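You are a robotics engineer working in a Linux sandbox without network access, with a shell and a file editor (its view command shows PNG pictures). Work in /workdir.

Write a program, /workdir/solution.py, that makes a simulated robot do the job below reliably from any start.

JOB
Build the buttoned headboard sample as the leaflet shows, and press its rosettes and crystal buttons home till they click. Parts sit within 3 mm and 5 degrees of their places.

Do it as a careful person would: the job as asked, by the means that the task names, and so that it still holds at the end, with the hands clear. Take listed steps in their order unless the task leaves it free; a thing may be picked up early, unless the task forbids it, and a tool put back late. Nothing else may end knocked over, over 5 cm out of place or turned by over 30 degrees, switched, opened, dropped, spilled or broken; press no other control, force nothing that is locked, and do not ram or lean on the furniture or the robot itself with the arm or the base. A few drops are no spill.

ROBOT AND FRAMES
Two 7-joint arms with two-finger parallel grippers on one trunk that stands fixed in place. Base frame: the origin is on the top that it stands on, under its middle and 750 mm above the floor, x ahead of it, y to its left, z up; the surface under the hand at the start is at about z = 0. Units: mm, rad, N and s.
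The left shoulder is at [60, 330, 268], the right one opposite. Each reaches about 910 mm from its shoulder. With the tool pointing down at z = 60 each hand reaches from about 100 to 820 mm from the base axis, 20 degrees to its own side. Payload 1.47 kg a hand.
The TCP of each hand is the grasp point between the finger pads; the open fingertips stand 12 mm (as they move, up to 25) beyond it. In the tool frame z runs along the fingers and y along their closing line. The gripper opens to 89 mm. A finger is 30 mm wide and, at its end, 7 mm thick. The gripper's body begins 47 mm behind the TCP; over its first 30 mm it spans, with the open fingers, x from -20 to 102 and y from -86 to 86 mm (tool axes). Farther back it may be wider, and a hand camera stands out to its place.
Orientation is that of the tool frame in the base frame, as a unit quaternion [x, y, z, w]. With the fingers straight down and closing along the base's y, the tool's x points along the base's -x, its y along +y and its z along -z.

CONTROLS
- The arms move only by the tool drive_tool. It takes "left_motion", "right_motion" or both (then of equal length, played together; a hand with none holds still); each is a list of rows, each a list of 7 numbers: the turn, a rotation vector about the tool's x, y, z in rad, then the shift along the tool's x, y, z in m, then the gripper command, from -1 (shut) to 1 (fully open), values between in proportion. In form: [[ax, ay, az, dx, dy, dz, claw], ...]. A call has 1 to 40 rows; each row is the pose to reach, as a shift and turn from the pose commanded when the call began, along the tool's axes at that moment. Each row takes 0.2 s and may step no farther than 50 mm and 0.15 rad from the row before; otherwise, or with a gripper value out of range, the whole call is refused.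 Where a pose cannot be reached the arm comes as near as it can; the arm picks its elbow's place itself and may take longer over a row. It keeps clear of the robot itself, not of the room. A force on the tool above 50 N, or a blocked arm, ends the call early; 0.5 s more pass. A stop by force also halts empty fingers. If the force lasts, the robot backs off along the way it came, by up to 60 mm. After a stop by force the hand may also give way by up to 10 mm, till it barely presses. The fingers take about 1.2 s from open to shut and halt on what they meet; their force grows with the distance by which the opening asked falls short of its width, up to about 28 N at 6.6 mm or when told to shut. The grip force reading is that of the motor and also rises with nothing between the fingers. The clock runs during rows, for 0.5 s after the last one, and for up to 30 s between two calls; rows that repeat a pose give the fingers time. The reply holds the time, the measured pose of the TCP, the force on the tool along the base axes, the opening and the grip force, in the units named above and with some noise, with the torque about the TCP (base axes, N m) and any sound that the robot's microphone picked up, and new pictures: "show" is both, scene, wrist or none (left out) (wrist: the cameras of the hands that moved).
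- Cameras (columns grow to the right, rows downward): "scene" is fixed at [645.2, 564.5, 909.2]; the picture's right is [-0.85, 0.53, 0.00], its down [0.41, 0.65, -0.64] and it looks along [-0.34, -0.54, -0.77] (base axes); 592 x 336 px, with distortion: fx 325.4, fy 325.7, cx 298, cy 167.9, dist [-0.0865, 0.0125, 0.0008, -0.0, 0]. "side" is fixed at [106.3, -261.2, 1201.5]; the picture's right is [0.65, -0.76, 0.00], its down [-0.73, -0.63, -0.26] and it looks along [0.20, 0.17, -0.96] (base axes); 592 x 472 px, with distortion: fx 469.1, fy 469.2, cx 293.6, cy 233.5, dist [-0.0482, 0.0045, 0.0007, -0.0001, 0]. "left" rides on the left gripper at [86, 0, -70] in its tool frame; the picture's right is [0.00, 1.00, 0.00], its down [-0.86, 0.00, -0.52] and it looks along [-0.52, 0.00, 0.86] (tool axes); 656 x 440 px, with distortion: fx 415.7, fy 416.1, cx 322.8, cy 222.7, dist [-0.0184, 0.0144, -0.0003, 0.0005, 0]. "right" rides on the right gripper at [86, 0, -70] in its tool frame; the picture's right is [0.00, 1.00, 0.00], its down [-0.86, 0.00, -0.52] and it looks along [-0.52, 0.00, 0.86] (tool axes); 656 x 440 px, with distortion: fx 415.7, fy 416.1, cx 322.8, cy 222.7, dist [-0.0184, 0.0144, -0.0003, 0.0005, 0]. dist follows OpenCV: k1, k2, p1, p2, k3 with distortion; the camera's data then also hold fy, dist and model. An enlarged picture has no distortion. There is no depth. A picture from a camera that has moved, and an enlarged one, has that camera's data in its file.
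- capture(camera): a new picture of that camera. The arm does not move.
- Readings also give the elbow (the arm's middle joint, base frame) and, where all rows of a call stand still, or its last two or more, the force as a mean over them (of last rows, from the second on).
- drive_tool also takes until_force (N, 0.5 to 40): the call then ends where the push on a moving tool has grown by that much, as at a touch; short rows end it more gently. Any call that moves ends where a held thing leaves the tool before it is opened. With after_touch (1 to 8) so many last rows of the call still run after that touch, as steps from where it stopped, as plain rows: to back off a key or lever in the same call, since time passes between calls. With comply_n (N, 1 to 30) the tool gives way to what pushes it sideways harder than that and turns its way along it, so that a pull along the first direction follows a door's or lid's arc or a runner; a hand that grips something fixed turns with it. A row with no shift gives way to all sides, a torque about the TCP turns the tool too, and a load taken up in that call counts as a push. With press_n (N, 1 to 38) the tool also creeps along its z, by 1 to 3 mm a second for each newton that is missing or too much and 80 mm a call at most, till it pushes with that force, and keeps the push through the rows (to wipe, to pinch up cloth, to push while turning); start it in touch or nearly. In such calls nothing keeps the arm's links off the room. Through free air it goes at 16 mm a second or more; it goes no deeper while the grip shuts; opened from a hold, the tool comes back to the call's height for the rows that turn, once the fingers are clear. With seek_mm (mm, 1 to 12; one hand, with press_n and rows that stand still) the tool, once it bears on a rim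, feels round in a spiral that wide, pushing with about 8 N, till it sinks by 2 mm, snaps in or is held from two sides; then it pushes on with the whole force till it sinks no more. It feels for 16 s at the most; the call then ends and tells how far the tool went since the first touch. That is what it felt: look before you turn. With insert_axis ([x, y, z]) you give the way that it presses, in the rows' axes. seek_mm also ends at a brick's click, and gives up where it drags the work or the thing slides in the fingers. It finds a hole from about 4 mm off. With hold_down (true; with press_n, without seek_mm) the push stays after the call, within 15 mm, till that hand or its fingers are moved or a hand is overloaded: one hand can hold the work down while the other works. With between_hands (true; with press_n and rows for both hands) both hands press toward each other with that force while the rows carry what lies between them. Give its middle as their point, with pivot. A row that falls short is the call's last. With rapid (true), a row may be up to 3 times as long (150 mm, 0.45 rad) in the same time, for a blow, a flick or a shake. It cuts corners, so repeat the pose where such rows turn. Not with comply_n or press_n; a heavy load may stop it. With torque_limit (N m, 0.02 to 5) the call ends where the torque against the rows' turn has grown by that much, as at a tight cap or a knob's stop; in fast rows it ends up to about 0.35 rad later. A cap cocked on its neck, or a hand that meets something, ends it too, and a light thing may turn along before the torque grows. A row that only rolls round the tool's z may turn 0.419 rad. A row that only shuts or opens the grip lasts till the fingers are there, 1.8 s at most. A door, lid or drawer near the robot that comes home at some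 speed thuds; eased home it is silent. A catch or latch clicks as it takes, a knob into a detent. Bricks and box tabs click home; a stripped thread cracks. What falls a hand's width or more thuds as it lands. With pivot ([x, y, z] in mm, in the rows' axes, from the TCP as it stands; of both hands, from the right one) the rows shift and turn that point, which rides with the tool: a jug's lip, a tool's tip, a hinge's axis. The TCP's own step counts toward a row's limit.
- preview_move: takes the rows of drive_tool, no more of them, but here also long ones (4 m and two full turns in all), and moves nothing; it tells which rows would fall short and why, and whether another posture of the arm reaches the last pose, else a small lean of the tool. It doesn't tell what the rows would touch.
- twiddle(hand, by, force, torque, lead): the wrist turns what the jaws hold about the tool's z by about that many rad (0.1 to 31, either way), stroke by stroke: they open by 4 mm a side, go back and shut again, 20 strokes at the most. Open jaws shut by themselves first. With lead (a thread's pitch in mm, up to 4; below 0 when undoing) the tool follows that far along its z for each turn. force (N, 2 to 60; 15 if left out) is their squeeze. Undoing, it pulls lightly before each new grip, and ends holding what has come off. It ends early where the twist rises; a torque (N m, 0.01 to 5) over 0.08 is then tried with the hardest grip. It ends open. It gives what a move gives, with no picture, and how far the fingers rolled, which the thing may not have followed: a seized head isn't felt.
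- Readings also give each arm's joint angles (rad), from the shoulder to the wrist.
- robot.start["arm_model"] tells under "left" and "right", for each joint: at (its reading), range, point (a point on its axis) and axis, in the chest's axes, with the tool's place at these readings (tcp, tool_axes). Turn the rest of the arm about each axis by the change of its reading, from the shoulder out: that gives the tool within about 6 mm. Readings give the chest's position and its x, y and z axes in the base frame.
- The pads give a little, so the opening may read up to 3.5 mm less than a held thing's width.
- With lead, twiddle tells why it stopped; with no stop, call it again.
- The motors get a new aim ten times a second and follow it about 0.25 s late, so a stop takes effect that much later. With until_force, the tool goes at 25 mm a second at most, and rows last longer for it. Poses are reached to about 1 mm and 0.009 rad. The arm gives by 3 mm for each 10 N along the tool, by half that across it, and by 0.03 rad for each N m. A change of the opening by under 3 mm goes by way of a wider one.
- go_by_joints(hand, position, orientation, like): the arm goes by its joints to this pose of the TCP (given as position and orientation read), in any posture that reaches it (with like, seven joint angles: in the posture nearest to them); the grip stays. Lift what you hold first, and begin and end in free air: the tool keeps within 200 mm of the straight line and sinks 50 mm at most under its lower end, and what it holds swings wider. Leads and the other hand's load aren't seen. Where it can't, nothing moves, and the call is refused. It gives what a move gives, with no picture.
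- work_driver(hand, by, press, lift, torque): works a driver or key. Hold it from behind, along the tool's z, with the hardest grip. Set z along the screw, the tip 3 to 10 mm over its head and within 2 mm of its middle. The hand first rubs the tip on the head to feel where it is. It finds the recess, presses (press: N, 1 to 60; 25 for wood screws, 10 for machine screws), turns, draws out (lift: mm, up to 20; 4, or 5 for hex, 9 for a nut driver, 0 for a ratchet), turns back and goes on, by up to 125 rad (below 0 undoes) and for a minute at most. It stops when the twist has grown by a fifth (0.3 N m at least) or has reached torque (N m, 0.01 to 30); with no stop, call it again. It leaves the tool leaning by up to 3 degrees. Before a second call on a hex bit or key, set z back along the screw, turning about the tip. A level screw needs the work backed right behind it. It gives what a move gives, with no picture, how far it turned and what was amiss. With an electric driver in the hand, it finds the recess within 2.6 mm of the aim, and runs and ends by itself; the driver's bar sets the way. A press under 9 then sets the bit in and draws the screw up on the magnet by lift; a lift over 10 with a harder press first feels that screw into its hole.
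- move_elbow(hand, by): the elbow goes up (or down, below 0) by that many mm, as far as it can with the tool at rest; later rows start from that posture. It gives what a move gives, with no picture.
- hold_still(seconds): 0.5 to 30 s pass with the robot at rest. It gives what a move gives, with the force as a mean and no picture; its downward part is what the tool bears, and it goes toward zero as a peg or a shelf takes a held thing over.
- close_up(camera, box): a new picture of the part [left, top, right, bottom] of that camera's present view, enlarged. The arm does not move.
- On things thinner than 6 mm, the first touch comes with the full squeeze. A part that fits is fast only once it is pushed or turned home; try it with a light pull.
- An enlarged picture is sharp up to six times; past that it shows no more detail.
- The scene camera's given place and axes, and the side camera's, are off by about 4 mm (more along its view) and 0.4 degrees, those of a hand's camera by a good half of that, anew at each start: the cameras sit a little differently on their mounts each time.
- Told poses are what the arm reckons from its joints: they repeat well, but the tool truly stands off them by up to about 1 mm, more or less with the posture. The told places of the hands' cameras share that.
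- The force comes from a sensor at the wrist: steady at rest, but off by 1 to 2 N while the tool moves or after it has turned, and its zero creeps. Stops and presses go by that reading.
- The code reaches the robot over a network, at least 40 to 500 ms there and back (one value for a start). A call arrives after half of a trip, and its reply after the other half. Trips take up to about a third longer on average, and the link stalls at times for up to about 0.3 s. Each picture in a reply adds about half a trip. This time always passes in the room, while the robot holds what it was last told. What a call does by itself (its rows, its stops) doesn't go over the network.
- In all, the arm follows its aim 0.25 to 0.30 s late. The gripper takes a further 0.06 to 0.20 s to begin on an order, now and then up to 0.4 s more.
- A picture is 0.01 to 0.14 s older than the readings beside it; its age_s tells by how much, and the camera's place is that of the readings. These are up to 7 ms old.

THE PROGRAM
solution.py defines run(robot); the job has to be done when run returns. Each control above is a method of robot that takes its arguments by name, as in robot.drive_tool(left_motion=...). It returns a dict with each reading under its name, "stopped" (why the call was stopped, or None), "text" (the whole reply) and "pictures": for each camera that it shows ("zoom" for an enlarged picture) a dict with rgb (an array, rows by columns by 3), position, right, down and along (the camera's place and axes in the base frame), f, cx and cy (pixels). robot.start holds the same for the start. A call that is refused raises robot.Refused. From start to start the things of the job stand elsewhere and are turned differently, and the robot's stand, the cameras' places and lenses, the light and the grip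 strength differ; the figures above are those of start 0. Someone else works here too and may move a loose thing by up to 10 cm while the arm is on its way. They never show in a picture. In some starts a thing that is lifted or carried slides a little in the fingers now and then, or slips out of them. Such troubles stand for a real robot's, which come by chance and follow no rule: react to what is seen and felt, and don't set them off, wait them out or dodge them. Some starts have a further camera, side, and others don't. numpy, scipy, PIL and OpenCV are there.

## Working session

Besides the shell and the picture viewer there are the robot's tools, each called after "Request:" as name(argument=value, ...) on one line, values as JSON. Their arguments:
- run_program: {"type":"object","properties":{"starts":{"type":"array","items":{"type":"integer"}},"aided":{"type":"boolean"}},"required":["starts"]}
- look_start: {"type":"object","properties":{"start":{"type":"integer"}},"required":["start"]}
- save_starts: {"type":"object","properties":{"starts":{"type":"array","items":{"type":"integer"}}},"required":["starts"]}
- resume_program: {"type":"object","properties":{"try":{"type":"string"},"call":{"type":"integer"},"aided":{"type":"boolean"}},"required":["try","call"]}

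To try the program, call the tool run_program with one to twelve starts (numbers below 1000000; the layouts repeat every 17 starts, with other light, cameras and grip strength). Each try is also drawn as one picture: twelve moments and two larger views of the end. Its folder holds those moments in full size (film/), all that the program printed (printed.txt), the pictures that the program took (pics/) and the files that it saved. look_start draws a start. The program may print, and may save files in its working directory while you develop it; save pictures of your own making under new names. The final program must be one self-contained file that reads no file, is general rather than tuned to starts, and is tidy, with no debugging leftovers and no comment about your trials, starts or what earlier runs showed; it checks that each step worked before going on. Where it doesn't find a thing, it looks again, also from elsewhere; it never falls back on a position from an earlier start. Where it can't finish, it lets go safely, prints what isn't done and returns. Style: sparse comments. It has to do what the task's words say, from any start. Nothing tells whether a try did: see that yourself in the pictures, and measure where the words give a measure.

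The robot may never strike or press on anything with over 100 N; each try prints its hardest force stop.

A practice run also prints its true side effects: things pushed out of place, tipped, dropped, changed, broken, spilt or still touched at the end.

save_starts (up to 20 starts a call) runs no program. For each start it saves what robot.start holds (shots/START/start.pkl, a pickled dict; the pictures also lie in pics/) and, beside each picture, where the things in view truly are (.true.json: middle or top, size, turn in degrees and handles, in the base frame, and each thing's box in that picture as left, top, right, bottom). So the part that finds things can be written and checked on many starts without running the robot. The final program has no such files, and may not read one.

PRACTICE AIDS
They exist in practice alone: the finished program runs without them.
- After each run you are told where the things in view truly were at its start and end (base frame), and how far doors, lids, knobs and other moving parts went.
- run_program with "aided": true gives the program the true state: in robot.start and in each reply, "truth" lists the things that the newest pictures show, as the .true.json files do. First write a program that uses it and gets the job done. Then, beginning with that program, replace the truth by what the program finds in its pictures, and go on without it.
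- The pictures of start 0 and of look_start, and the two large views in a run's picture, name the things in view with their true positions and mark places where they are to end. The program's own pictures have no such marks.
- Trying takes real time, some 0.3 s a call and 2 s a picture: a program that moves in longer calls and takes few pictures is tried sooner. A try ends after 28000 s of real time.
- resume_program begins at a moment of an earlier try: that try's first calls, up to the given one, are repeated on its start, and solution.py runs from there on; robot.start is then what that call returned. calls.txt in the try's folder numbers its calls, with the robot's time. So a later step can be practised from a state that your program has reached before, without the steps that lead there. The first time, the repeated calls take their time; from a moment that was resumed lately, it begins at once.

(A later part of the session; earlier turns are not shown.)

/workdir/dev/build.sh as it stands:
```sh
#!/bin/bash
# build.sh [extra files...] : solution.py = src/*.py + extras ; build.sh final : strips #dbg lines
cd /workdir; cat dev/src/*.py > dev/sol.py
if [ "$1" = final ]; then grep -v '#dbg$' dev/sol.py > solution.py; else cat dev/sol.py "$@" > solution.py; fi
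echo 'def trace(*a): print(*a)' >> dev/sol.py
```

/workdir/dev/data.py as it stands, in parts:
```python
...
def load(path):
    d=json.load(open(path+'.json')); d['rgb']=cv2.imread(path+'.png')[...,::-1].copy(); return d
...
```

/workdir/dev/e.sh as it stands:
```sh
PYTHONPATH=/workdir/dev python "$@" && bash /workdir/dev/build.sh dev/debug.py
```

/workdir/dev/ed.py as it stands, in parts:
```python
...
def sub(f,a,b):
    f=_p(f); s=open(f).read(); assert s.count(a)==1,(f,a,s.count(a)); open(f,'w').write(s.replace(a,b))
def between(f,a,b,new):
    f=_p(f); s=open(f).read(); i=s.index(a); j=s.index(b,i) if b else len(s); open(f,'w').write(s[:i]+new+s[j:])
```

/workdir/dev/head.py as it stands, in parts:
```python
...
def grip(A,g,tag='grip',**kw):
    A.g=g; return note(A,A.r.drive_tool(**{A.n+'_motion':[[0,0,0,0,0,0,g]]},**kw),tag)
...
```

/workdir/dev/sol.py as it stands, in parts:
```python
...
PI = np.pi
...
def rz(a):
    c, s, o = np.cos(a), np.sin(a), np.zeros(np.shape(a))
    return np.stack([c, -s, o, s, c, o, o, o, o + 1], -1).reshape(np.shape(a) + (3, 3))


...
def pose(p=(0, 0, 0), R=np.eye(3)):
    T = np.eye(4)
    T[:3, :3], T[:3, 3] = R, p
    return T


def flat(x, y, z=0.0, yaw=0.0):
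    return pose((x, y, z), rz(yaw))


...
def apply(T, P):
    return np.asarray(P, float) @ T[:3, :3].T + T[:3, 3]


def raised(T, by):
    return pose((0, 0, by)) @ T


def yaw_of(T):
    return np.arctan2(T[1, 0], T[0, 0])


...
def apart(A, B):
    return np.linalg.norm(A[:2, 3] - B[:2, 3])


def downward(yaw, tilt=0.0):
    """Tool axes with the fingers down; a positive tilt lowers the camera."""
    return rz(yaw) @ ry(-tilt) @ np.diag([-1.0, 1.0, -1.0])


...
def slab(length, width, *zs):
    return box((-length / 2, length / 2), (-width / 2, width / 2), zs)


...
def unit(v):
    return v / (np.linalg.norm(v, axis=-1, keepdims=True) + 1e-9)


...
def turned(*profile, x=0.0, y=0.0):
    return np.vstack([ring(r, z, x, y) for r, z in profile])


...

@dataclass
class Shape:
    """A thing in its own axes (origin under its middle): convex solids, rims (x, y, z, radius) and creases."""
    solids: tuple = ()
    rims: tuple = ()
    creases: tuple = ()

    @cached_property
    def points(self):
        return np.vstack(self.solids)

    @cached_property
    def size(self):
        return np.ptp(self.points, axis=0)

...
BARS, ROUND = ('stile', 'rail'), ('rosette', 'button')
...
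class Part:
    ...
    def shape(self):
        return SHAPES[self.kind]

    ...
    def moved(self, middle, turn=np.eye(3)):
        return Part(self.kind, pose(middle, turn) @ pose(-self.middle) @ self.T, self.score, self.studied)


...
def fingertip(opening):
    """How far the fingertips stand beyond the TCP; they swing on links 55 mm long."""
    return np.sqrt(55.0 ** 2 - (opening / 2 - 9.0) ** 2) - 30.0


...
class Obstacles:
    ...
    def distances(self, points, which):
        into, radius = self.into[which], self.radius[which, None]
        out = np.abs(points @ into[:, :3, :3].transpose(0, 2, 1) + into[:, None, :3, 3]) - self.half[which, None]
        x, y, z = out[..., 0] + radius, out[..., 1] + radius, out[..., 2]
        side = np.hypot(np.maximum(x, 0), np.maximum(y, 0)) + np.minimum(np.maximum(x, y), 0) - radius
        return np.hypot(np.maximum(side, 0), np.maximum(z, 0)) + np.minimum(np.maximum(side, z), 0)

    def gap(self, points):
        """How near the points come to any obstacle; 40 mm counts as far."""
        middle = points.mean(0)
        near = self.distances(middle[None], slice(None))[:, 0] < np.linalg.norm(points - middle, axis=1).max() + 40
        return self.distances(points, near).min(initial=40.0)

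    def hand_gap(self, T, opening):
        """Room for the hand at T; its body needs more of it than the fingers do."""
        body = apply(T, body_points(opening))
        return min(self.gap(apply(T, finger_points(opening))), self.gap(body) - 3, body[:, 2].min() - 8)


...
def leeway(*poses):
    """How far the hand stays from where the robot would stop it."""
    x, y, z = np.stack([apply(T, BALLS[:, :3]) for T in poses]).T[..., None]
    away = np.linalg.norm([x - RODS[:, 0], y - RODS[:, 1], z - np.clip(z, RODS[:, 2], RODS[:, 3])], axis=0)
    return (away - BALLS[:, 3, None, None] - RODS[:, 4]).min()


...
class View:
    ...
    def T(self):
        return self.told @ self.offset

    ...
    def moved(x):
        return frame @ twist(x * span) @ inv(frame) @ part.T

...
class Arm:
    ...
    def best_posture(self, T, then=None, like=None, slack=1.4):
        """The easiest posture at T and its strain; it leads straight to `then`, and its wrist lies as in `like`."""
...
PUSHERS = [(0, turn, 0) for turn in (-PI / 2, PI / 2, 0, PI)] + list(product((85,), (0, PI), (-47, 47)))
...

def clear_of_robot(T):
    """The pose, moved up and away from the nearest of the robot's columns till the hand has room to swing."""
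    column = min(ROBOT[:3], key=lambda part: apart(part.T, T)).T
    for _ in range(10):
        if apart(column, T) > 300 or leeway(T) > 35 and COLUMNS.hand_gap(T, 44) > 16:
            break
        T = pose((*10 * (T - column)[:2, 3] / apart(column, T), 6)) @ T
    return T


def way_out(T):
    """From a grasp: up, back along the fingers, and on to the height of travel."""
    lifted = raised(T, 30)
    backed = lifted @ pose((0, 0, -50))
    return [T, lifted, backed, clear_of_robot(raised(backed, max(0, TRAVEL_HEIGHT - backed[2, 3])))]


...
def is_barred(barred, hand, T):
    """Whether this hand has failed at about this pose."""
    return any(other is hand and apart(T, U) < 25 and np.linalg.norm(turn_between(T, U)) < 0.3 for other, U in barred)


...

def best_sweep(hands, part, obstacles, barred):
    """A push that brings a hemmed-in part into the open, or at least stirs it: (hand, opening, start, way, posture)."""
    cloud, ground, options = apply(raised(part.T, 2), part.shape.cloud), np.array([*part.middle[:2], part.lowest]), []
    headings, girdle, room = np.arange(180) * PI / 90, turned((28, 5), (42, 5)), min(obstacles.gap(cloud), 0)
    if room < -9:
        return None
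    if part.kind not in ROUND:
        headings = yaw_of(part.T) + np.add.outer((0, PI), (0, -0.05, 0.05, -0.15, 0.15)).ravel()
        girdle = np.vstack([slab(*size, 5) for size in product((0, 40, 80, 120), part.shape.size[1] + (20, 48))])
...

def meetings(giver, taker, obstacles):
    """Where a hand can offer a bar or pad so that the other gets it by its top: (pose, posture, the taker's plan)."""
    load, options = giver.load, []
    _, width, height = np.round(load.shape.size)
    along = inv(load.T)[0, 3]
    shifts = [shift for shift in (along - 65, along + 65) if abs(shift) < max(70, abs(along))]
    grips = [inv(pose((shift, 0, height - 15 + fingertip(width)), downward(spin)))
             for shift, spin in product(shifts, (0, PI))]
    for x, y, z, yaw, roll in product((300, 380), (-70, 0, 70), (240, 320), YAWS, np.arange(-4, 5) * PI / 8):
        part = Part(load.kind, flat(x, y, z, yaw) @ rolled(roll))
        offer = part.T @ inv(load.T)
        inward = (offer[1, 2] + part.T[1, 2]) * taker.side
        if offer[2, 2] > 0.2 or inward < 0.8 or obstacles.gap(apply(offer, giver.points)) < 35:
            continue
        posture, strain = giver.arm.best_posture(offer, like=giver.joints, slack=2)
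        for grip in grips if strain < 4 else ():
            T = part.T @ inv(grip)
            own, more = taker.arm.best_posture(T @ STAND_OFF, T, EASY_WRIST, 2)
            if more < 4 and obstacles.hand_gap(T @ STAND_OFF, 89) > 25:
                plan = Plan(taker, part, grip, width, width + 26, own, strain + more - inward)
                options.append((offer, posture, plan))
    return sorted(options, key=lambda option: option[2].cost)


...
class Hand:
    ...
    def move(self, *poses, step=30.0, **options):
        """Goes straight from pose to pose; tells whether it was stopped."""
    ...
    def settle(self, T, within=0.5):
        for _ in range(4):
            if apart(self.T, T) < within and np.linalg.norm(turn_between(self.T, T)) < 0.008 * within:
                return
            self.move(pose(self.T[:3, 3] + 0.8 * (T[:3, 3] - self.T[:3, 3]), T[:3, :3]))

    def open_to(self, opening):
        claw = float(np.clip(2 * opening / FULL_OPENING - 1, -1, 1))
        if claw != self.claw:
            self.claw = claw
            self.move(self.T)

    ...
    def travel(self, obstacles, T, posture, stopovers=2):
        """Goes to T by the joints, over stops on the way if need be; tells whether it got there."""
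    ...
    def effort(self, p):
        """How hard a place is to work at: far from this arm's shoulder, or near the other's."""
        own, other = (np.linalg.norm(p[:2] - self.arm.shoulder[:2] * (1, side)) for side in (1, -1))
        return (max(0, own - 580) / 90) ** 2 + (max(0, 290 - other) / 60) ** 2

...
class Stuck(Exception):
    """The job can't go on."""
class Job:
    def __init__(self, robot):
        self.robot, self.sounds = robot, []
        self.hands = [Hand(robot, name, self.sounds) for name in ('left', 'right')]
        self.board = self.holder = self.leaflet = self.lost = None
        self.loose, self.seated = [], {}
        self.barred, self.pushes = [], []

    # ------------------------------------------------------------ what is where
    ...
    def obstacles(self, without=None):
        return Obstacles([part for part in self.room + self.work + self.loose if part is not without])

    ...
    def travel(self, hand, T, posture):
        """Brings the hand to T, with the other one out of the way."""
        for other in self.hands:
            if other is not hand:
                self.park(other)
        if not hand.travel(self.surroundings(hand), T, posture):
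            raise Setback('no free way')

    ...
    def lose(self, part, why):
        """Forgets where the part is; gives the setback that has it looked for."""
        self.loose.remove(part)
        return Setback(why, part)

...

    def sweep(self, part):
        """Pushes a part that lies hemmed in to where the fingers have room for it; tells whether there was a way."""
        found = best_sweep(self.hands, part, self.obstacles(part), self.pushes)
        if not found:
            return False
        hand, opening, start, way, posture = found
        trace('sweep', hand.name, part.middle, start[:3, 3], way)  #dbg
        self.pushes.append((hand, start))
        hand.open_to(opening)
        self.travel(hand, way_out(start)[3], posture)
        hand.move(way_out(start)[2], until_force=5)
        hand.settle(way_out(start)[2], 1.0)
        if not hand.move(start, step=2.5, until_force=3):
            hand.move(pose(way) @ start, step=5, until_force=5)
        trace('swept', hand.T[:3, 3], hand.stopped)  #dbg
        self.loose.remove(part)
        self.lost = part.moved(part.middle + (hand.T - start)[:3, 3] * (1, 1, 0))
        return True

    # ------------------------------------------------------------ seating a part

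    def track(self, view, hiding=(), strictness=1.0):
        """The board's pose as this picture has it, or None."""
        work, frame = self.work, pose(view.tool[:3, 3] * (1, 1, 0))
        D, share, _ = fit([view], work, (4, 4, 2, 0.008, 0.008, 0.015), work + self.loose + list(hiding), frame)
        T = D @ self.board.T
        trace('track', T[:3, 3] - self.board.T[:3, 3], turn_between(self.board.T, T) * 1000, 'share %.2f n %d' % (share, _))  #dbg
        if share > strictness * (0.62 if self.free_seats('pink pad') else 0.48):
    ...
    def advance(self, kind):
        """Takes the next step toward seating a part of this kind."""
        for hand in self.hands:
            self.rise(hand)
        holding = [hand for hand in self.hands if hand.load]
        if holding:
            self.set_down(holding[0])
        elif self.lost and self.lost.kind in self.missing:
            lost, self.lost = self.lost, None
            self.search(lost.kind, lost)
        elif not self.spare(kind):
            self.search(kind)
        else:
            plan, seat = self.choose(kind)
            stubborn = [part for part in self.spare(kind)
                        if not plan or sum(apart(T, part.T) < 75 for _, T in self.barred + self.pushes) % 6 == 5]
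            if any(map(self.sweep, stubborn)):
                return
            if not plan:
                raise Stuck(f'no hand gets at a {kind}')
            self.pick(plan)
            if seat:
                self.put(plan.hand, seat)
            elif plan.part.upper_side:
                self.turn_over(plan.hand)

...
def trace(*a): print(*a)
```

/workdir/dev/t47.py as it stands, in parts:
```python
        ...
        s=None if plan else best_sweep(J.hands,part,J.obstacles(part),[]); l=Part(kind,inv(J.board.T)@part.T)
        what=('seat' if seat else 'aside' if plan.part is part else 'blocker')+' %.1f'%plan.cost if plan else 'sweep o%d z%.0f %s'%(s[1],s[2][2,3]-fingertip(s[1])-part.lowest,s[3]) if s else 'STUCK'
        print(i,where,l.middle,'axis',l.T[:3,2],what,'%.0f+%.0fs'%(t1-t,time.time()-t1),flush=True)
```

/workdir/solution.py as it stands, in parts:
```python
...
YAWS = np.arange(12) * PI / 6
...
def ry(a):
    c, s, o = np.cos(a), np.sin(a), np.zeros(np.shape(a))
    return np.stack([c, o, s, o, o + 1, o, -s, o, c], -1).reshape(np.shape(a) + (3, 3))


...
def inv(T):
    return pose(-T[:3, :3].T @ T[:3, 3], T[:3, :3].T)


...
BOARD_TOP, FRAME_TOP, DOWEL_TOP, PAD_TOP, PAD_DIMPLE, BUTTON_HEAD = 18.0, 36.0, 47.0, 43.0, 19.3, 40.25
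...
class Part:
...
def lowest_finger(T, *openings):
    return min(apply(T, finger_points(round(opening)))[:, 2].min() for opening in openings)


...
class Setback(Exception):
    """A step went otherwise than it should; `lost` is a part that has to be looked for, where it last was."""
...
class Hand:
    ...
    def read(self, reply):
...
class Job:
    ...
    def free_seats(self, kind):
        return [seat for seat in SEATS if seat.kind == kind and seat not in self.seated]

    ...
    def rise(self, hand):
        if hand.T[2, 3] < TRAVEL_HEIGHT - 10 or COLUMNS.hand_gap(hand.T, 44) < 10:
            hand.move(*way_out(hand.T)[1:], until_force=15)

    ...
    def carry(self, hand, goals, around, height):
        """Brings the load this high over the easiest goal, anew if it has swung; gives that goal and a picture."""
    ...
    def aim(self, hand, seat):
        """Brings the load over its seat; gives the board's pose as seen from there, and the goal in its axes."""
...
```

```bash
cd /workdir/dev; cp -r src src_v1; cat ed.py; cat > /tmp/e1.py <<'EOF'
from ed import *
between('h_', 'def best_sweep(', 'def meetings(', '''def ways_clear(part, obstacles):
    """Level shifts for a hemmed-in part, as (heading, shift); first those that are free and end in the open."""
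    cloud, ground, options = apply(raised(part.T, 2), part.shape.cloud), np.array([*part.middle[:2], part.lowest]), []
    headings, girdle, room = np.arange(180) * PI / 90, turned((28, 5), (42, 5)), min(obstacles.gap(cloud), 0)
    if part.kind not in ROUND:
        headings = yaw_of(part.T) + np.add.outer((0, PI), (0, -0.05, 0.05, -0.15, 0.15)).ravel()
        girdle = np.vstack([slab(*size, 5) for size in product((0, 40, 80, 120), part.shape.size[1] + (20, 48))])
    for heading, length in product(headings, range(40, 201, 20)) if room > -9 else ():
        way = length * rz(heading)[:, 0]
        hemmed = obstacles.distances(apply(flat(*ground + way, yaw_of(part.T)), girdle), slice(None)).min(0) < 1
        blocked = any(obstacles.gap(cloud + share * way) < room - 1.5 for share in np.linspace(0, 1, 15))
        if length == 40 or not blocked:
            cost = 20 * blocked + 10 * hemmed.mean() + length / 100 + max(0, unit(way) @ part.T[:3, 2])
            options.append((cost, heading, way))
    return [option[1:] for option in sorted(options, key=lambda option: option[0])]


def best_sweep(hands, part, obstacles, barred):
    """How to shift a hemmed-in part, pushed from behind or else drawn along under the fingertips; or None."""
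    cloud, ground = apply(part.T, part.shape.cloud), np.array([*part.middle[:2], part.lowest])
    top = cloud[:, 2].max()
    crown = pose((*cloud[cloud[:, 2] > top - 5, :2].mean(0), top - 6 + fingertip(0)))

    def roomy(poses, opening):
        return leeway(*poses) > 2 and all(obstacles.hand_gap(T, opening) > 2 for T in poses)

    @lru_cache(None)
    def from_behind(heading):
        behind, found = ((cloud - ground) @ rz(heading)[:, 0]).min() - 18, []
        heights = [z for z in (5, 11, 18, 22, 28) if z < top - ground[2] - 5]
        for z, (opening, turn, middle), aside in product(heights, PUSHERS, (0, -3, 3, -6, 6)):
            place = ground + rz(heading) @ (behind, middle + aside, z + fingertip(opening))
            start = pose(place, downward(heading + turn))
            if roomy(way_out(start), opening):
                found.append((False, opening, start))
        return sorted(found, key=lambda option: option[1])

    on_top = [crown @ pose(R=downward(yaw)) @ pose((aside, 0, 0))
              for aside, yaw in product((0, -5, 5, -10, 10), yaw_of(part.T) + np.arange(24) * PI / 12)]
    tried = sum(apart(T, crown) < 15 for _, T in barred)
    from_above = [(True, 0, start) for start in on_top if tried < 2 and roomy(way_out(start), 0)]
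    for heading, way in ways_clear(part, obstacles):
        for drags, opening, start in from_behind(heading) + from_above:
            course = [pose(share * way) @ start for share in np.linspace(1, 0, 15)]
            if roomy(course, opening):
                for hand in sorted(hands, key=lambda hand: hand.effort(ground)):
                    posture, strain = hand.arm.best_posture(way_out(start)[3], course[0])
                    if strain < 3 and not is_barred(barred, hand, start):
                        return Sweep(hand, start, way, drags, opening, posture)


''')
sub('h_', '''def clear_of_robot(T):''', '''@dataclass
class Sweep:
    """How a hand shifts a part by `way`, with the tool at `start`; it `drags` if the fingertips bear on its top."""
    hand: object
    start: np.ndarray
    way: np.ndarray
    drags: bool
    opening: float
    posture: np.ndarray


def clear_of_robot(T):''')
between('j_', '    def sweep(self, part):', '    # ------------------------------------------------------------ seating a part', '''    def sweep(self, part):
        """Shifts a part that lies hemmed in to where the fingers have room for it; tells whether there was a way."""
        plan = best_sweep(self.hands, part, self.obstacles(part), self.pushes)
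        if not plan:
            return False
        hand, way = plan.hand, way_out(plan.start)
        trace('sweep', hand.name, part.middle, part.T[:3, 2], plan.start[:3, 3], plan.way, 'drags' * plan.drags, plan.opening)  #dbg
        self.pushes.append((hand, plan.start))
        hand.open_to(plan.opening)
        self.travel(hand, way[3], plan.posture)
        hand.move(way[2], until_force=5)
        hand.settle(way[2], 1.0)
        touched = hand.move(plan.start, step=2.5, until_force=3)
        trace('down', hand.T[:3, 3], touched, hand.force)  #dbg
        if plan.drags:
            bearing = raised(hand.T, -1.5 * touched)
            hand.move(bearing, pose(plan.way) @ bearing, step=4, until_force=18)
        elif not touched:
            hand.move(pose(plan.way) @ plan.start, step=5, until_force=5)
        trace('swept', hand.T[:3, 3], bool(hand.stopped), hand.force)  #dbg
        self.loose.remove(part)
        self.lost = part.moved(part.middle + (hand.T - plan.start)[:3, 3] * (1, 1, 0))
        return True

''')
sub('j_', "        self.barred, self.pushes = [], []\n", "        self.barred, self.pushes, self.patience = [], [], 4\n")
sub('j_', """                raise Stuck(f'no hand gets at a {kind}')
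""", """                why, self.patience = f'no hand gets at a {kind}', self.patience - 1
                raise self.lose(stubborn[0], why) if self.patience else Stuck(why)
""")
EOF
bash e.sh /tmp/e1.py
sed -i "s|'sweep o%d z%.0f %s'%(s\[1\],s\[2\]\[2,3\]-fingertip(s\[1\])-part.lowest,s\[3\])|'%s o%d z%.0f %s'%('DRAG' if s.drags else 'sweep',s.opening,s.start[2,3]-fingertip(s.opening)-part.lowest,s.way)|" t47.py
(timeout 400 python3 t47.py 032_start101 rosette 0 30 0 2 3 4 5 11 13 14 18 19 21 22 24 26 27 29 > /tmp/o1.txt 2>&1 & timeout 400 python3 t47.py 032_start88 button 1 24 0 1 3 10 11 14 18 21 > /tmp/o2.txt 2>&1; wait); cat /tmp/o1.txt /tmp/o2.txt
```

```text
import glob
def _p(f): return glob.glob('/workdir/dev/src/'+f.replace('.py','')+'*.py')[0]
def sub(f,a,b):
    f=_p(f); s=open(f).read(); assert s.count(a)==1,(f,a,s.count(a)); open(f,'w').write(s.replace(a,b))
def between(f,a,b,new):
    f=_p(f); s=open(f).read(); i=s.index(a); j=s.index(b,i) if b else len(s); open(f,'w').write(s[:i]+new+s[j:])
0 in [68.7 99.3 27.2] axis [ 0.1  0.3 -1. ] DRAG o0 z16 [-50.9 -31.8   0. ] 5+1s
2 in [  5.4 -99.1  27.2] axis [ 0.2 -0.1 -1. ] DRAG o0 z16 [17.5 36.   0. ] 4+1s
3 in [70.1 96.9 32. ] axis [ 0.7 -0.7  0. ] DRAG o0 z22 [-28.8 -27.8   0. ] 3+1s
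4 in [ 70.6 -44.2  32. ] axis [ 0.7 -0.7  0. ] sweep o0 z22 [-31.5  24.6   0. ] 3+1s
5 in [61.5 13.6 27.2] axis [ 0.1 -0.3 -1. ] DRAG o0 z16 [-23.5  32.4   0. ] 5+2s
11 in [-71.8 -22.6  32. ] axis [-0.9  0.5  0. ] sweep o0 z22 [40.  0.  0.] 4+2s
13 in [ 33.9 -97.8  27.2] axis [-0.2  0.2 -1. ] DRAG o0 z16 [ 4.2 39.8  0. ] 4+1s
14 in [68.6 80.9 32. ] axis [0.1 1.  0. ] sweep o0 z22 [-38.  -12.4   0. ] 3+1s
18 gap [-134.  -104.5    9. ] axis [0. 0. 1.] sweep o85 z5 [  -0. -100.    0.] 10+1s
19 in [-69.2 -78.6  32. ] axis [-0.2  1.   0. ] sweep o0 z22 [38.8  9.7  0. ] 3+1s
21 in [ 68.6 -20.4  27.2] axis [ 0.2  0.2 -1. ] DRAG o0 z16 [-29.7  26.8   0. ] 4+1s
22 in [-53.7  98.6  27.2] axis [-0.1  0.3 -1. ] DRAG o0 z16 [ 16.3 -36.5   0. ] 4+1s
24 in [61.6 80.7 27.2] axis [ 0.   0.3 -1. ] DRAG o0 z16 [-38.  -12.4   0. ] 4+1s
26 in [-68.4 -84.5  27. ] axis [0. 0. 1.] DRAG o0 z12 [36.5 16.3  0. ] 10+1s
27 out [ -71.7 -160.5    9.2] axis [ 0.1  0.3 -1. ] DRAG o0 z16 [-26.8 -29.7   0. ] 3+1s
29 in [68.  75.8 32. ] axis [-0.9 -0.5  0. ] sweep o0 z22 [-25.7 -30.6   0. ] 3+1s
0 out [ 169.2 -163.7   15.8] axis [-0.9  0.3  0.3] STUCK 3+17s
1 out [140.2 122.8  15.8] axis [ 0.  -0.9  0.3] DRAG o0 z25 [-30.   74.2   0. ] 3+6s
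3 out [-222.5  239.4   15.8] axis [-0.6  0.7  0.3] sweep o85 z11 [-29.7  26.8   0. ] 3+16s
10 out [-199.   -77.2   15.8] axis [-0.2  0.9  0.3] DRAG o0 z25 [-38.8  -9.7   0. ] 7+3s
11 out [188.4 137.6  15.8] axis [0.4 0.9 0.3] STUCK 6+29s
14 out [ 172.9 -146.    15.8] axis [0.9 0.  0.3] STUCK 3+21s
18 out [-231.3  196.3   15.8] axis [0.7 0.6 0.3] STUCK 2+24s
21 out [175.7  68.   15.8] axis [-0.9  0.3  0.3] STUCK 3+25s
```

```bash
cd /workdir/dev; cat > x_corner.py <<'EOF'


# dev: lay small parts into corners and gaps on purpose, then let the program recover
import os
_start = int(os.getcwd().split('start')[-1]); _rng = np.random.default_rng(_start); _done = set(); _put = Job.put; _fill = Job.fill
_kind = 'button' if _start % 2 else 'rosette'
def _putting(job, hand, seat):
    n = len(job.free_seats(seat.kind))
    if seat.kind != _kind or n in _done or n > 5:
        return _put(job, hand, seat)
    _done.add(n); kind = seat.kind
    board, local = job.aim(hand, seat); sx, sy = np.sign(seat.T[:2, 3])
    if kind == 'rosette' and (n + _start // 2) % 2:
        goal = board @ flat(sx * 68, sy * 98, BOARD_TOP, yaw_of(local)); T = goal @ inv(hand.load.T)
        T = raised(T, FRAME_TOP + 2 - lowest_finger(T, 28)); how = 'flat'
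        hand.move(raised(T, 40)); hand.settle(raised(T, 20)); hand.move(T, step=3, until_force=4)
    else:
        job.rise(hand)
        if kind == 'rosette': spot, lean = apply(board, (sx * 64, sy * 94, 72)), _rng.choice([1.2, 1.35])
        else:
            H = inv(board) @ job.holder.T; gap = (H[0, 3] + 20 - 115) / 2
            spot = [(gap, _rng.uniform(-120, 120)), (gap, _rng.uniform(-120, 120)), (135, _rng.uniform(-140, 140)), (_rng.uniform(-100, 100), 163 * sy)][n % 4]
            spot, lean = apply(board, (*spot, 75)), _rng.choice([0.6, 0.9])
        def goals(grip, width):
            out = []
            for yaw, side in product(YAWS, (-1, 1)):
                lying = Part(kind, pose(R=rz(yaw) @ ry(lean) @ rz(side * PI / 2 - np.arctan2(grip[1, 1], grip[1, 0]))))
                out.append((3 * _rng.random(), lying.moved(spot).T))
            return out
        how = 'lean %.2f' % lean
        try: job.carry(hand, goals, job.obstacles(), 0)
        except Setback as s:
            trace('FORCED failed', s)
            if not hand.load: raise
            job.rise(hand); return _put(job, hand, seat)
    lost = hand.held; hand.load = None; hand.open_to(hand.width + 12); hand.move(raised(hand.T, 30), step=5)
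    trace('FORCED', how, Part(kind, inv(board) @ lost.T).middle)
    raise Setback('forced', lost)
def _filling(job, kind):
    if _kind == 'rosette' and 'pad' in kind: raise Stuck('rosettes done')
    return _fill(job, kind)
Job.put, Job.fill = _putting, _filling
EOF
cd ..; bash dev/build.sh dev/debug.py dev/x_corner.py; python3 -c "import ast;ast.parse(open('solution.py').read())"
```

```text
(no output)
```

Request:
run_program(starts=[0,4,6,8,14,16], aided=true)

```text
start 0: the program ran to its end; ended at 1338 s after 537 calls; force stops 0; side effects: none; picture: runs/035_start0/film.png
truly, at the start (base frame, mm): plywood backboard middle [479.0, -83.0, 24.0], turned -89.0 degrees; short stile middle [442.0, -285.0, 9.0], turned -3.0 degrees; long rail middle [436.0, -424.0, 9.0], turned -1.0 degrees; short stile middle [427.0, -358.0, 9.0], turned 9.0 degrees; long rail middle [434.0, -528.0, 9.0], turned -171.0 degrees; pink velvet pad middle [347.0, 173.0, 13.0], turned -5.0 degrees; teal velvet pad middle [258.0, 198.0, 13.0], turned -2.0 degrees; teal velvet pad middle [444.0, 176.0, 13.0], turned -4.0 degrees; pink velvet pad middle [552.0, 171.0, 13.0], turned 2.0 degrees; corner rosette middle [367.0, 300.0, 9.0], turned -26.0 degrees; corner rosette middle [633.0, 211.0, 9.0], turned -122.0 degrees; corner rosette middle [450.0, 320.0, 9.0], turned 154.0 degrees; corner rosette middle [222.0, 374.0, 9.0], turned -35.0 degrees; crystal stud button middle [265.0, 74.0, 25.0], turned 54.0 degrees; crystal stud button middle [161.0, -13.0, 25.0], turned 102.0 degrees; crystal stud button middle [184.0, -280.0, 25.0], turned -139.0 degrees
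truly, at the end (base frame, mm): plywood backboard middle [479.0, -83.0, 24.0], turned -89.0 degrees; short stile middle [477.0, 47.0, 27.0], turned 1.0 degrees; long rail middle [379.0, -83.0, 27.0], turned 91.0 degrees; short stile middle [480.0, -212.0, 27.0], turned 1.0 degrees; long rail middle [578.0, -82.0, 27.0], turned -89.0 degrees; pink velvet pad middle [347.0, 173.0, 13.0], turned -5.0 degrees; teal velvet pad middle [258.0, 198.0, 13.0], turned -2.0 degrees; teal velvet pad middle [444.0, 176.0, 13.0], turned -4.0 degrees; pink velvet pad middle [552.0, 171.0, 13.0], turned 2.0 degrees; corner rosette middle [378.0, 45.0, 45.0], turned -56.0 degrees; corner rosette middle [546.0, 16.0, 27.0], turned -151.0 degrees; corner rosette middle [579.0, -211.0, 45.0], turned 35.0 degrees; corner rosette middle [381.0, -213.0, 45.0], turned 113.0 degrees; crystal stud button middle [265.0, 74.0, 25.0], turned 54.0 degrees; crystal stud button middle [161.0, -13.0, 25.0], turned 102.0 degrees; crystal stud button middle [184.0, -280.0, 25.0], turned -139.0 degrees

start 4: the program ran to its end; ended at 1746 s after 677 calls; force stops 0; side effects: none; picture: runs/035_start4/film.png
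truly, at the start (base frame, mm): plywood backboard middle [454.0, 7.0, 24.0], turned -95.0 degrees; short stile middle [441.0, -196.0, 9.0], turned -6.0 degrees; long rail middle [431.0, -330.0, 9.0], turned -178.0 degrees; short stile middle [466.0, -263.0, 9.0], turned -2.0 degrees; long rail middle [452.0, -389.0, 9.0], turned 2.0 degrees; pink velvet pad middle [364.0, 305.0, 13.0], turned -6.0 degrees; teal velvet pad middle [187.0, 209.0, 13.0], turned -12.0 degrees; teal velvet pad middle [509.0, 263.0, 13.0], turned 175.0 degrees; pink velvet pad middle [656.0, 305.0, 13.0], turned 174.0 degrees; corner rosette middle [446.0, 456.0, 9.0], turned -20.0 degrees; corner rosette middle [555.0, 424.0, 9.0], turned -35.0 degrees; corner rosette middle [278.0, 272.0, 9.0], turned 20.0 degrees; corner rosette middle [317.0, 529.0, 9.0], turned -75.0 degrees; crystal stud button middle [288.0, 141.0, 31.0], turned 89.0 degrees; crystal stud button middle [172.0, -91.0, 25.0], turned -177.0 degrees; crystal stud button middle [215.0, -140.0, 25.0], turned 4.0 degrees
truly, at the end (base frame, mm): plywood backboard middle [454.0, 7.0, 24.0], turned -95.0 degrees; short stile middle [441.0, -122.0, 27.0], turned -5.0 degrees; long rail middle [354.0, 17.0, 27.0], turned -95.0 degrees; short stile middle [466.0, 136.0, 27.0], turned -5.0 degrees; long rail middle [553.0, -2.0, 27.0], turned 85.0 degrees; pink velvet pad middle [364.0, 305.0, 13.0], turned -6.0 degrees; teal velvet pad middle [187.0, 209.0, 13.0], turned -12.0 degrees; teal velvet pad middle [509.0, 263.0, 13.0], turned 175.0 degrees; pink velvet pad middle [656.0, 305.0, 13.0], turned 174.0 degrees; corner rosette middle [564.0, 126.0, 45.0], turned 4.0 degrees; corner rosette middle [343.0, -112.0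, 45.0], turned 135.0 degrees; corner rosette middle [402.0, 107.0, 27.0], turned 90.0 degrees; corner rosette middle [393.0, 78.0, 27.0], turned 138.0 degrees; crystal stud button middle [288.0, 142.0, 31.0], turned 89.0 degrees; crystal stud button middle [172.0, -91.0, 25.0], turned -177.0 degrees; crystal stud button middle [202.0, -184.0, 23.0], turned -31.0 degrees

start 6: the program ran to its end; ended at 2262 s after 735 calls; force stops 0; side effects: none; picture: runs/035_start6/film.png
truly, at the start (base frame, mm): plywood backboard middle [468.0, 5.0, 24.0], turned -95.0 degrees; short stile middle [445.0, -193.0, 9.0], turned -6.0 degrees; long rail middle [310.0, -324.0, 9.0], turned 175.0 degrees; short stile middle [445.0, -258.0, 9.0], turned 0.0 degrees; long rail middle [470.0, -418.0, 9.0], turned -14.0 degrees; pink velvet pad middle [373.0, 259.0, 13.0], turned 4.0 degrees; teal velvet pad middle [283.0, 283.0, 13.0], turned -4.0 degrees; teal velvet pad middle [472.0, 290.0, 13.0], turned 1.0 degrees; pink velvet pad middle [409.0, 451.0, 13.0], turned -104.0 degrees; corner rosette middle [598.0, 236.0, 9.0], turned 152.0 degrees; corner rosette middle [238.0, 449.0, 9.0], turned -121.0 degrees; corner rosette middle [549.0, 399.0, 9.0], turned 55.0 degrees; corner rosette middle [605.0, 384.0, 9.0], turned -5.0 degrees; crystal stud button middle [143.0, 189.0, 25.0], turned -10.0 degrees; crystal stud button middle [197.0, 201.0, 25.0], turned -24.0 degrees; crystal stud button middle [282.0, 137.0, 31.0], turned 86.0 degrees
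truly, at the end (base frame, mm): plywood backboard middle [468.0, 5.0, 24.0], turned -95.0 degrees; short stile middle [480.0, 134.0, 27.0], turned -5.0 degrees; long rail middle [369.0, 14.0, 27.0], turned -95.0 degrees; short stile middle [456.0, -124.0, 27.0], turned -5.0 degrees; long rail middle [567.0, -5.0, 27.0], turned 85.0 degrees; pink velvet pad middle [373.0, 259.0, 13.0], turned 4.0 degrees; teal velvet pad middle [283.0, 283.0, 13.0], turned -4.0 degrees; teal velvet pad middle [472.0, 290.0, 13.0], turned 1.0 degrees; pink velvet pad middle [409.0, 451.0, 13.0], turned -104.0 degrees; corner rosette middle [579.0, 124.0, 45.0], turned 177.0 degrees; corner rosette middle [390.0, -86.0, 27.0], turned -8.0 degrees; corner rosette middle [382.0, 142.0, 45.0], turned 121.0 degrees; corner rosette middle [546.0, 94.0, 27.0], turned -148.0 degrees; crystal stud button middle [143.0, 189.0, 25.0], turned -10.0 degrees; crystal stud button middle [197.0, 201.0, 25.0], turned -24.0 degrees; crystal stud button middle [282.0, 137.0, 31.0], turned 86.0 degrees

start 8: the program ran to its end; ended at 2075 s after 685 calls; force stops 0; side effects: none; picture: runs/035_start8/film.png
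truly, at the start (base frame, mm): plywood backboard middle [442.0, -106.0, 24.0], turned -91.0 degrees; short stile middle [471.0, -297.0, 9.0], turned -5.0 degrees; long rail middle [612.0, -432.0, 9.0], turned -9.0 degrees; short stile middle [445.0, -358.0, 9.0], turned 0.0 degrees; long rail middle [407.0, -567.0, 9.0], turned 171.0 degrees; pink velvet pad middle [354.0, 145.0, 13.0], turned -2.0 degrees; teal velvet pad middle [280.0, 175.0, 13.0], turned 0.0 degrees; teal velvet pad middle [475.0, 177.0, 13.0], turned 3.0 degrees; pink velvet pad middle [731.0, 286.0, 13.0], turned 158.0 degrees; corner rosette middle [91.0, 161.0, 9.0], turned 94.0 degrees; corner rosette middle [370.0, 374.0, 9.0], turned -106.0 degrees; corner rosette middle [182.0, 194.0, 9.0], turned 110.0 degrees; corner rosette middle [197.0, 369.0, 9.0], turned 58.0 degrees; crystal stud button middle [163.0, -33.0, 25.0], turned -145.0 degrees; crystal stud button middle [577.0, 127.0, 25.0], turned -129.0 degrees; crystal stud button middle [172.0, -109.0, 25.0], turned 52.0 degrees
truly, at the end (base frame, mm): plywood backboard middle [441.0, -108.0, 24.0], turned -91.0 degrees; short stile middle [444.0, 22.0, 27.0], turned -1.0 degrees; long rail middle [540.0, -110.0, 27.0], turned 89.0 degrees; short stile middle [438.0, -237.0, 27.0], turned -1.0 degrees; long rail middle [341.0, -105.0, 27.0], turned -91.0 degrees; pink velvet pad middle [354.0, 145.0, 13.0], turned -2.0 degrees; teal velvet pad middle [280.0, 175.0, 13.0], turned 0.0 degrees; teal velvet pad middle [475.0, 177.0, 13.0], turned 3.0 degrees; pink velvet pad middle [731.0, 286.0, 13.0], turned 158.0 degrees; corner rosette middle [369.0, -203.0, 27.0], turned -22.0 degrees; corner rosette middle [512.0, -10.0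, 27.0], turned -170.0 degrees; corner rosette middle [345.0, 23.0, 45.0], turned -131.0 degrees; corner rosette middle [543.0, 19.0, 45.0], turned 152.0 degrees; crystal stud button middle [163.0, -33.0, 25.0], turned -145.0 degrees; crystal stud button middle [577.0, 127.0, 25.0], turned -129.0 degrees; crystal stud button middle [172.0, -109.0, 25.0], turned 52.0 degrees

start 14: the program ran to its end; ended at 1443 s after 538 calls; force stops 0; side effects: none; picture: runs/035_start14/film.png
truly, at the start (base frame, mm): plywood backboard middle [449.0, -1.0, 24.0], turned -83.0 degrees; short stile middle [445.0, -195.0, 9.0], turned 0.0 degrees; long rail middle [437.0, -330.0, 9.0], turned -4.0 degrees; short stile middle [432.0, -249.0, 9.0], turned 1.0 degrees; long rail middle [325.0, -473.0, 9.0], turned 173.0 degrees; pink velvet pad middle [363.0, 274.0, 13.0], turned 0.0 degrees; teal velvet pad middle [282.0, 264.0, 13.0], turned 5.0 degrees; teal velvet pad middle [459.0, 273.0, 13.0], turned 1.0 degrees; pink velvet pad middle [612.0, 447.0, 13.0], turned 108.0 degrees; corner rosette middle [322.0, 401.0, 9.0], turned 140.0 degrees; corner rosette middle [469.0, 460.0, 9.0], turned 51.0 degrees; corner rosette middle [645.0, 336.0, 9.0], turned 18.0 degrees; corner rosette middle [412.0, 453.0, 9.0], turned 113.0 degrees; crystal stud button middle [120.0, 118.0, 25.0], turned -102.0 degrees; crystal stud button middle [565.0, 239.0, 25.0], turned -177.0 degrees; crystal stud button middle [206.0, -35.0, 25.0], turned -30.0 degrees
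truly, at the end (base frame, mm): plywood backboard middle [449.0, -1.0, 24.0], turned -83.0 degrees; short stile middle [465.0, -130.0, 27.0], turned 7.0 degrees; long rail middle [548.0, 12.0, 27.0], turned 97.0 degrees; short stile middle [433.0, 127.0, 27.0], turned 7.0 degrees; long rail middle [350.0, -13.0, 27.0], turned -83.0 degrees; pink velvet pad middle [363.0, 274.0, 13.0], turned 0.0 degrees; teal velvet pad middle [282.0, 264.0, 13.0], turned 5.0 degrees; teal velvet pad middle [459.0, 273.0, 13.0], turned 1.0 degrees; pink velvet pad middle [612.0, 447.0, 13.0], turned 108.0 degrees; corner rosette middle [369.0, 87.0, 27.0], turned 118.0 degrees; corner rosette middle [335.0, 114.0, 45.0], turned -3.0 degrees; corner rosette middle [531.0, 139.0, 45.0], turned 54.0 degrees; corner rosette middle [402.0, 61.0, 32.0], turned 37.0 degrees; crystal stud button middle [120.0, 118.0, 25.0], turned -102.0 degrees; crystal stud button middle [565.0, 239.0, 25.0], turned -177.0 degrees; crystal stud button middle [206.0, -35.0, 25.0], turned -30.0 degrees

start 16: the program ran to its end; ended at 2103 s after 761 calls; force stops 0; side effects: none; picture: runs/035_start16/film.png
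truly, at the start (base frame, mm): plywood backboard middle [443.0, 87.0, 24.0], turned -87.0 degrees; short stile middle [445.0, -95.0, 9.0], turned 0.0 degrees; long rail middle [494.0, -221.0, 9.0], turned -5.0 degrees; short stile middle [467.0, -156.0, 9.0], turned -180.0 degrees; long rail middle [506.0, -377.0, 9.0], turned 29.0 degrees; pink velvet pad middle [355.0, 359.0, 13.0], turned 6.0 degrees; teal velvet pad middle [218.0, 392.0, 13.0], turned 29.0 degrees; teal velvet pad middle [437.0, 349.0, 13.0], turned 2.0 degrees; pink velvet pad middle [562.0, 337.0, 13.0], turned 4.0 degrees; corner rosette middle [415.0, 516.0, 9.0], turned 101.0 degrees; corner rosette middle [519.0, 480.0, 9.0], turned 19.0 degrees; corner rosette middle [282.0, 552.0, 9.0], turned -27.0 degrees; corner rosette middle [409.0, 611.0, 9.0], turned -175.0 degrees; crystal stud button middle [164.0, 8.0, 25.0], turned -90.0 degrees; crystal stud button middle [280.0, 190.0, 31.0], turned 90.0 degrees; crystal stud button middle [187.0, 150.0, 25.0], turned -117.0 degrees
truly, at the end (base frame, mm): plywood backboard middle [444.0, 89.0, 24.0], turned -87.0 degrees; short stile middle [437.0, 218.0, 27.0], turned 3.0 degrees; long rail middle [543.0, 94.0, 27.0], turned 93.0 degrees; short stile middle [449.0, -41.0, 27.0], turned -177.0 degrees; long rail middle [344.0, 84.0, 27.0], turned 93.0 degrees; pink velvet pad middle [355.0, 359.0, 13.0], turned 6.0 degrees; teal velvet pad middle [218.0, 392.0, 13.0], turned 29.0 degrees; teal velvet pad middle [437.0, 349.0, 13.0], turned 2.0 degrees; pink velvet pad middle [562.0, 337.0, 13.0], turned 4.0 degrees; corner rosette middle [549.0, -35.0, 45.0], turned -59.0 degrees; corner rosette middle [507.0, 191.0, 27.0], turned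 -158.0 degrees; corner rosette middle [338.0, 213.0, 45.0], turned -55.0 degrees; corner rosette middle [536.0, 222.0, 45.0], turned 159.0 degrees; crystal stud button middle [164.0, 8.0, 25.0], turned -90.0 degrees; crystal stud button middle [280.0, 190.0, 31.0], turned 90.0 degrees; crystal stud button middle [187.0, 150.0, 25.0], turned -117.0 degrees
```

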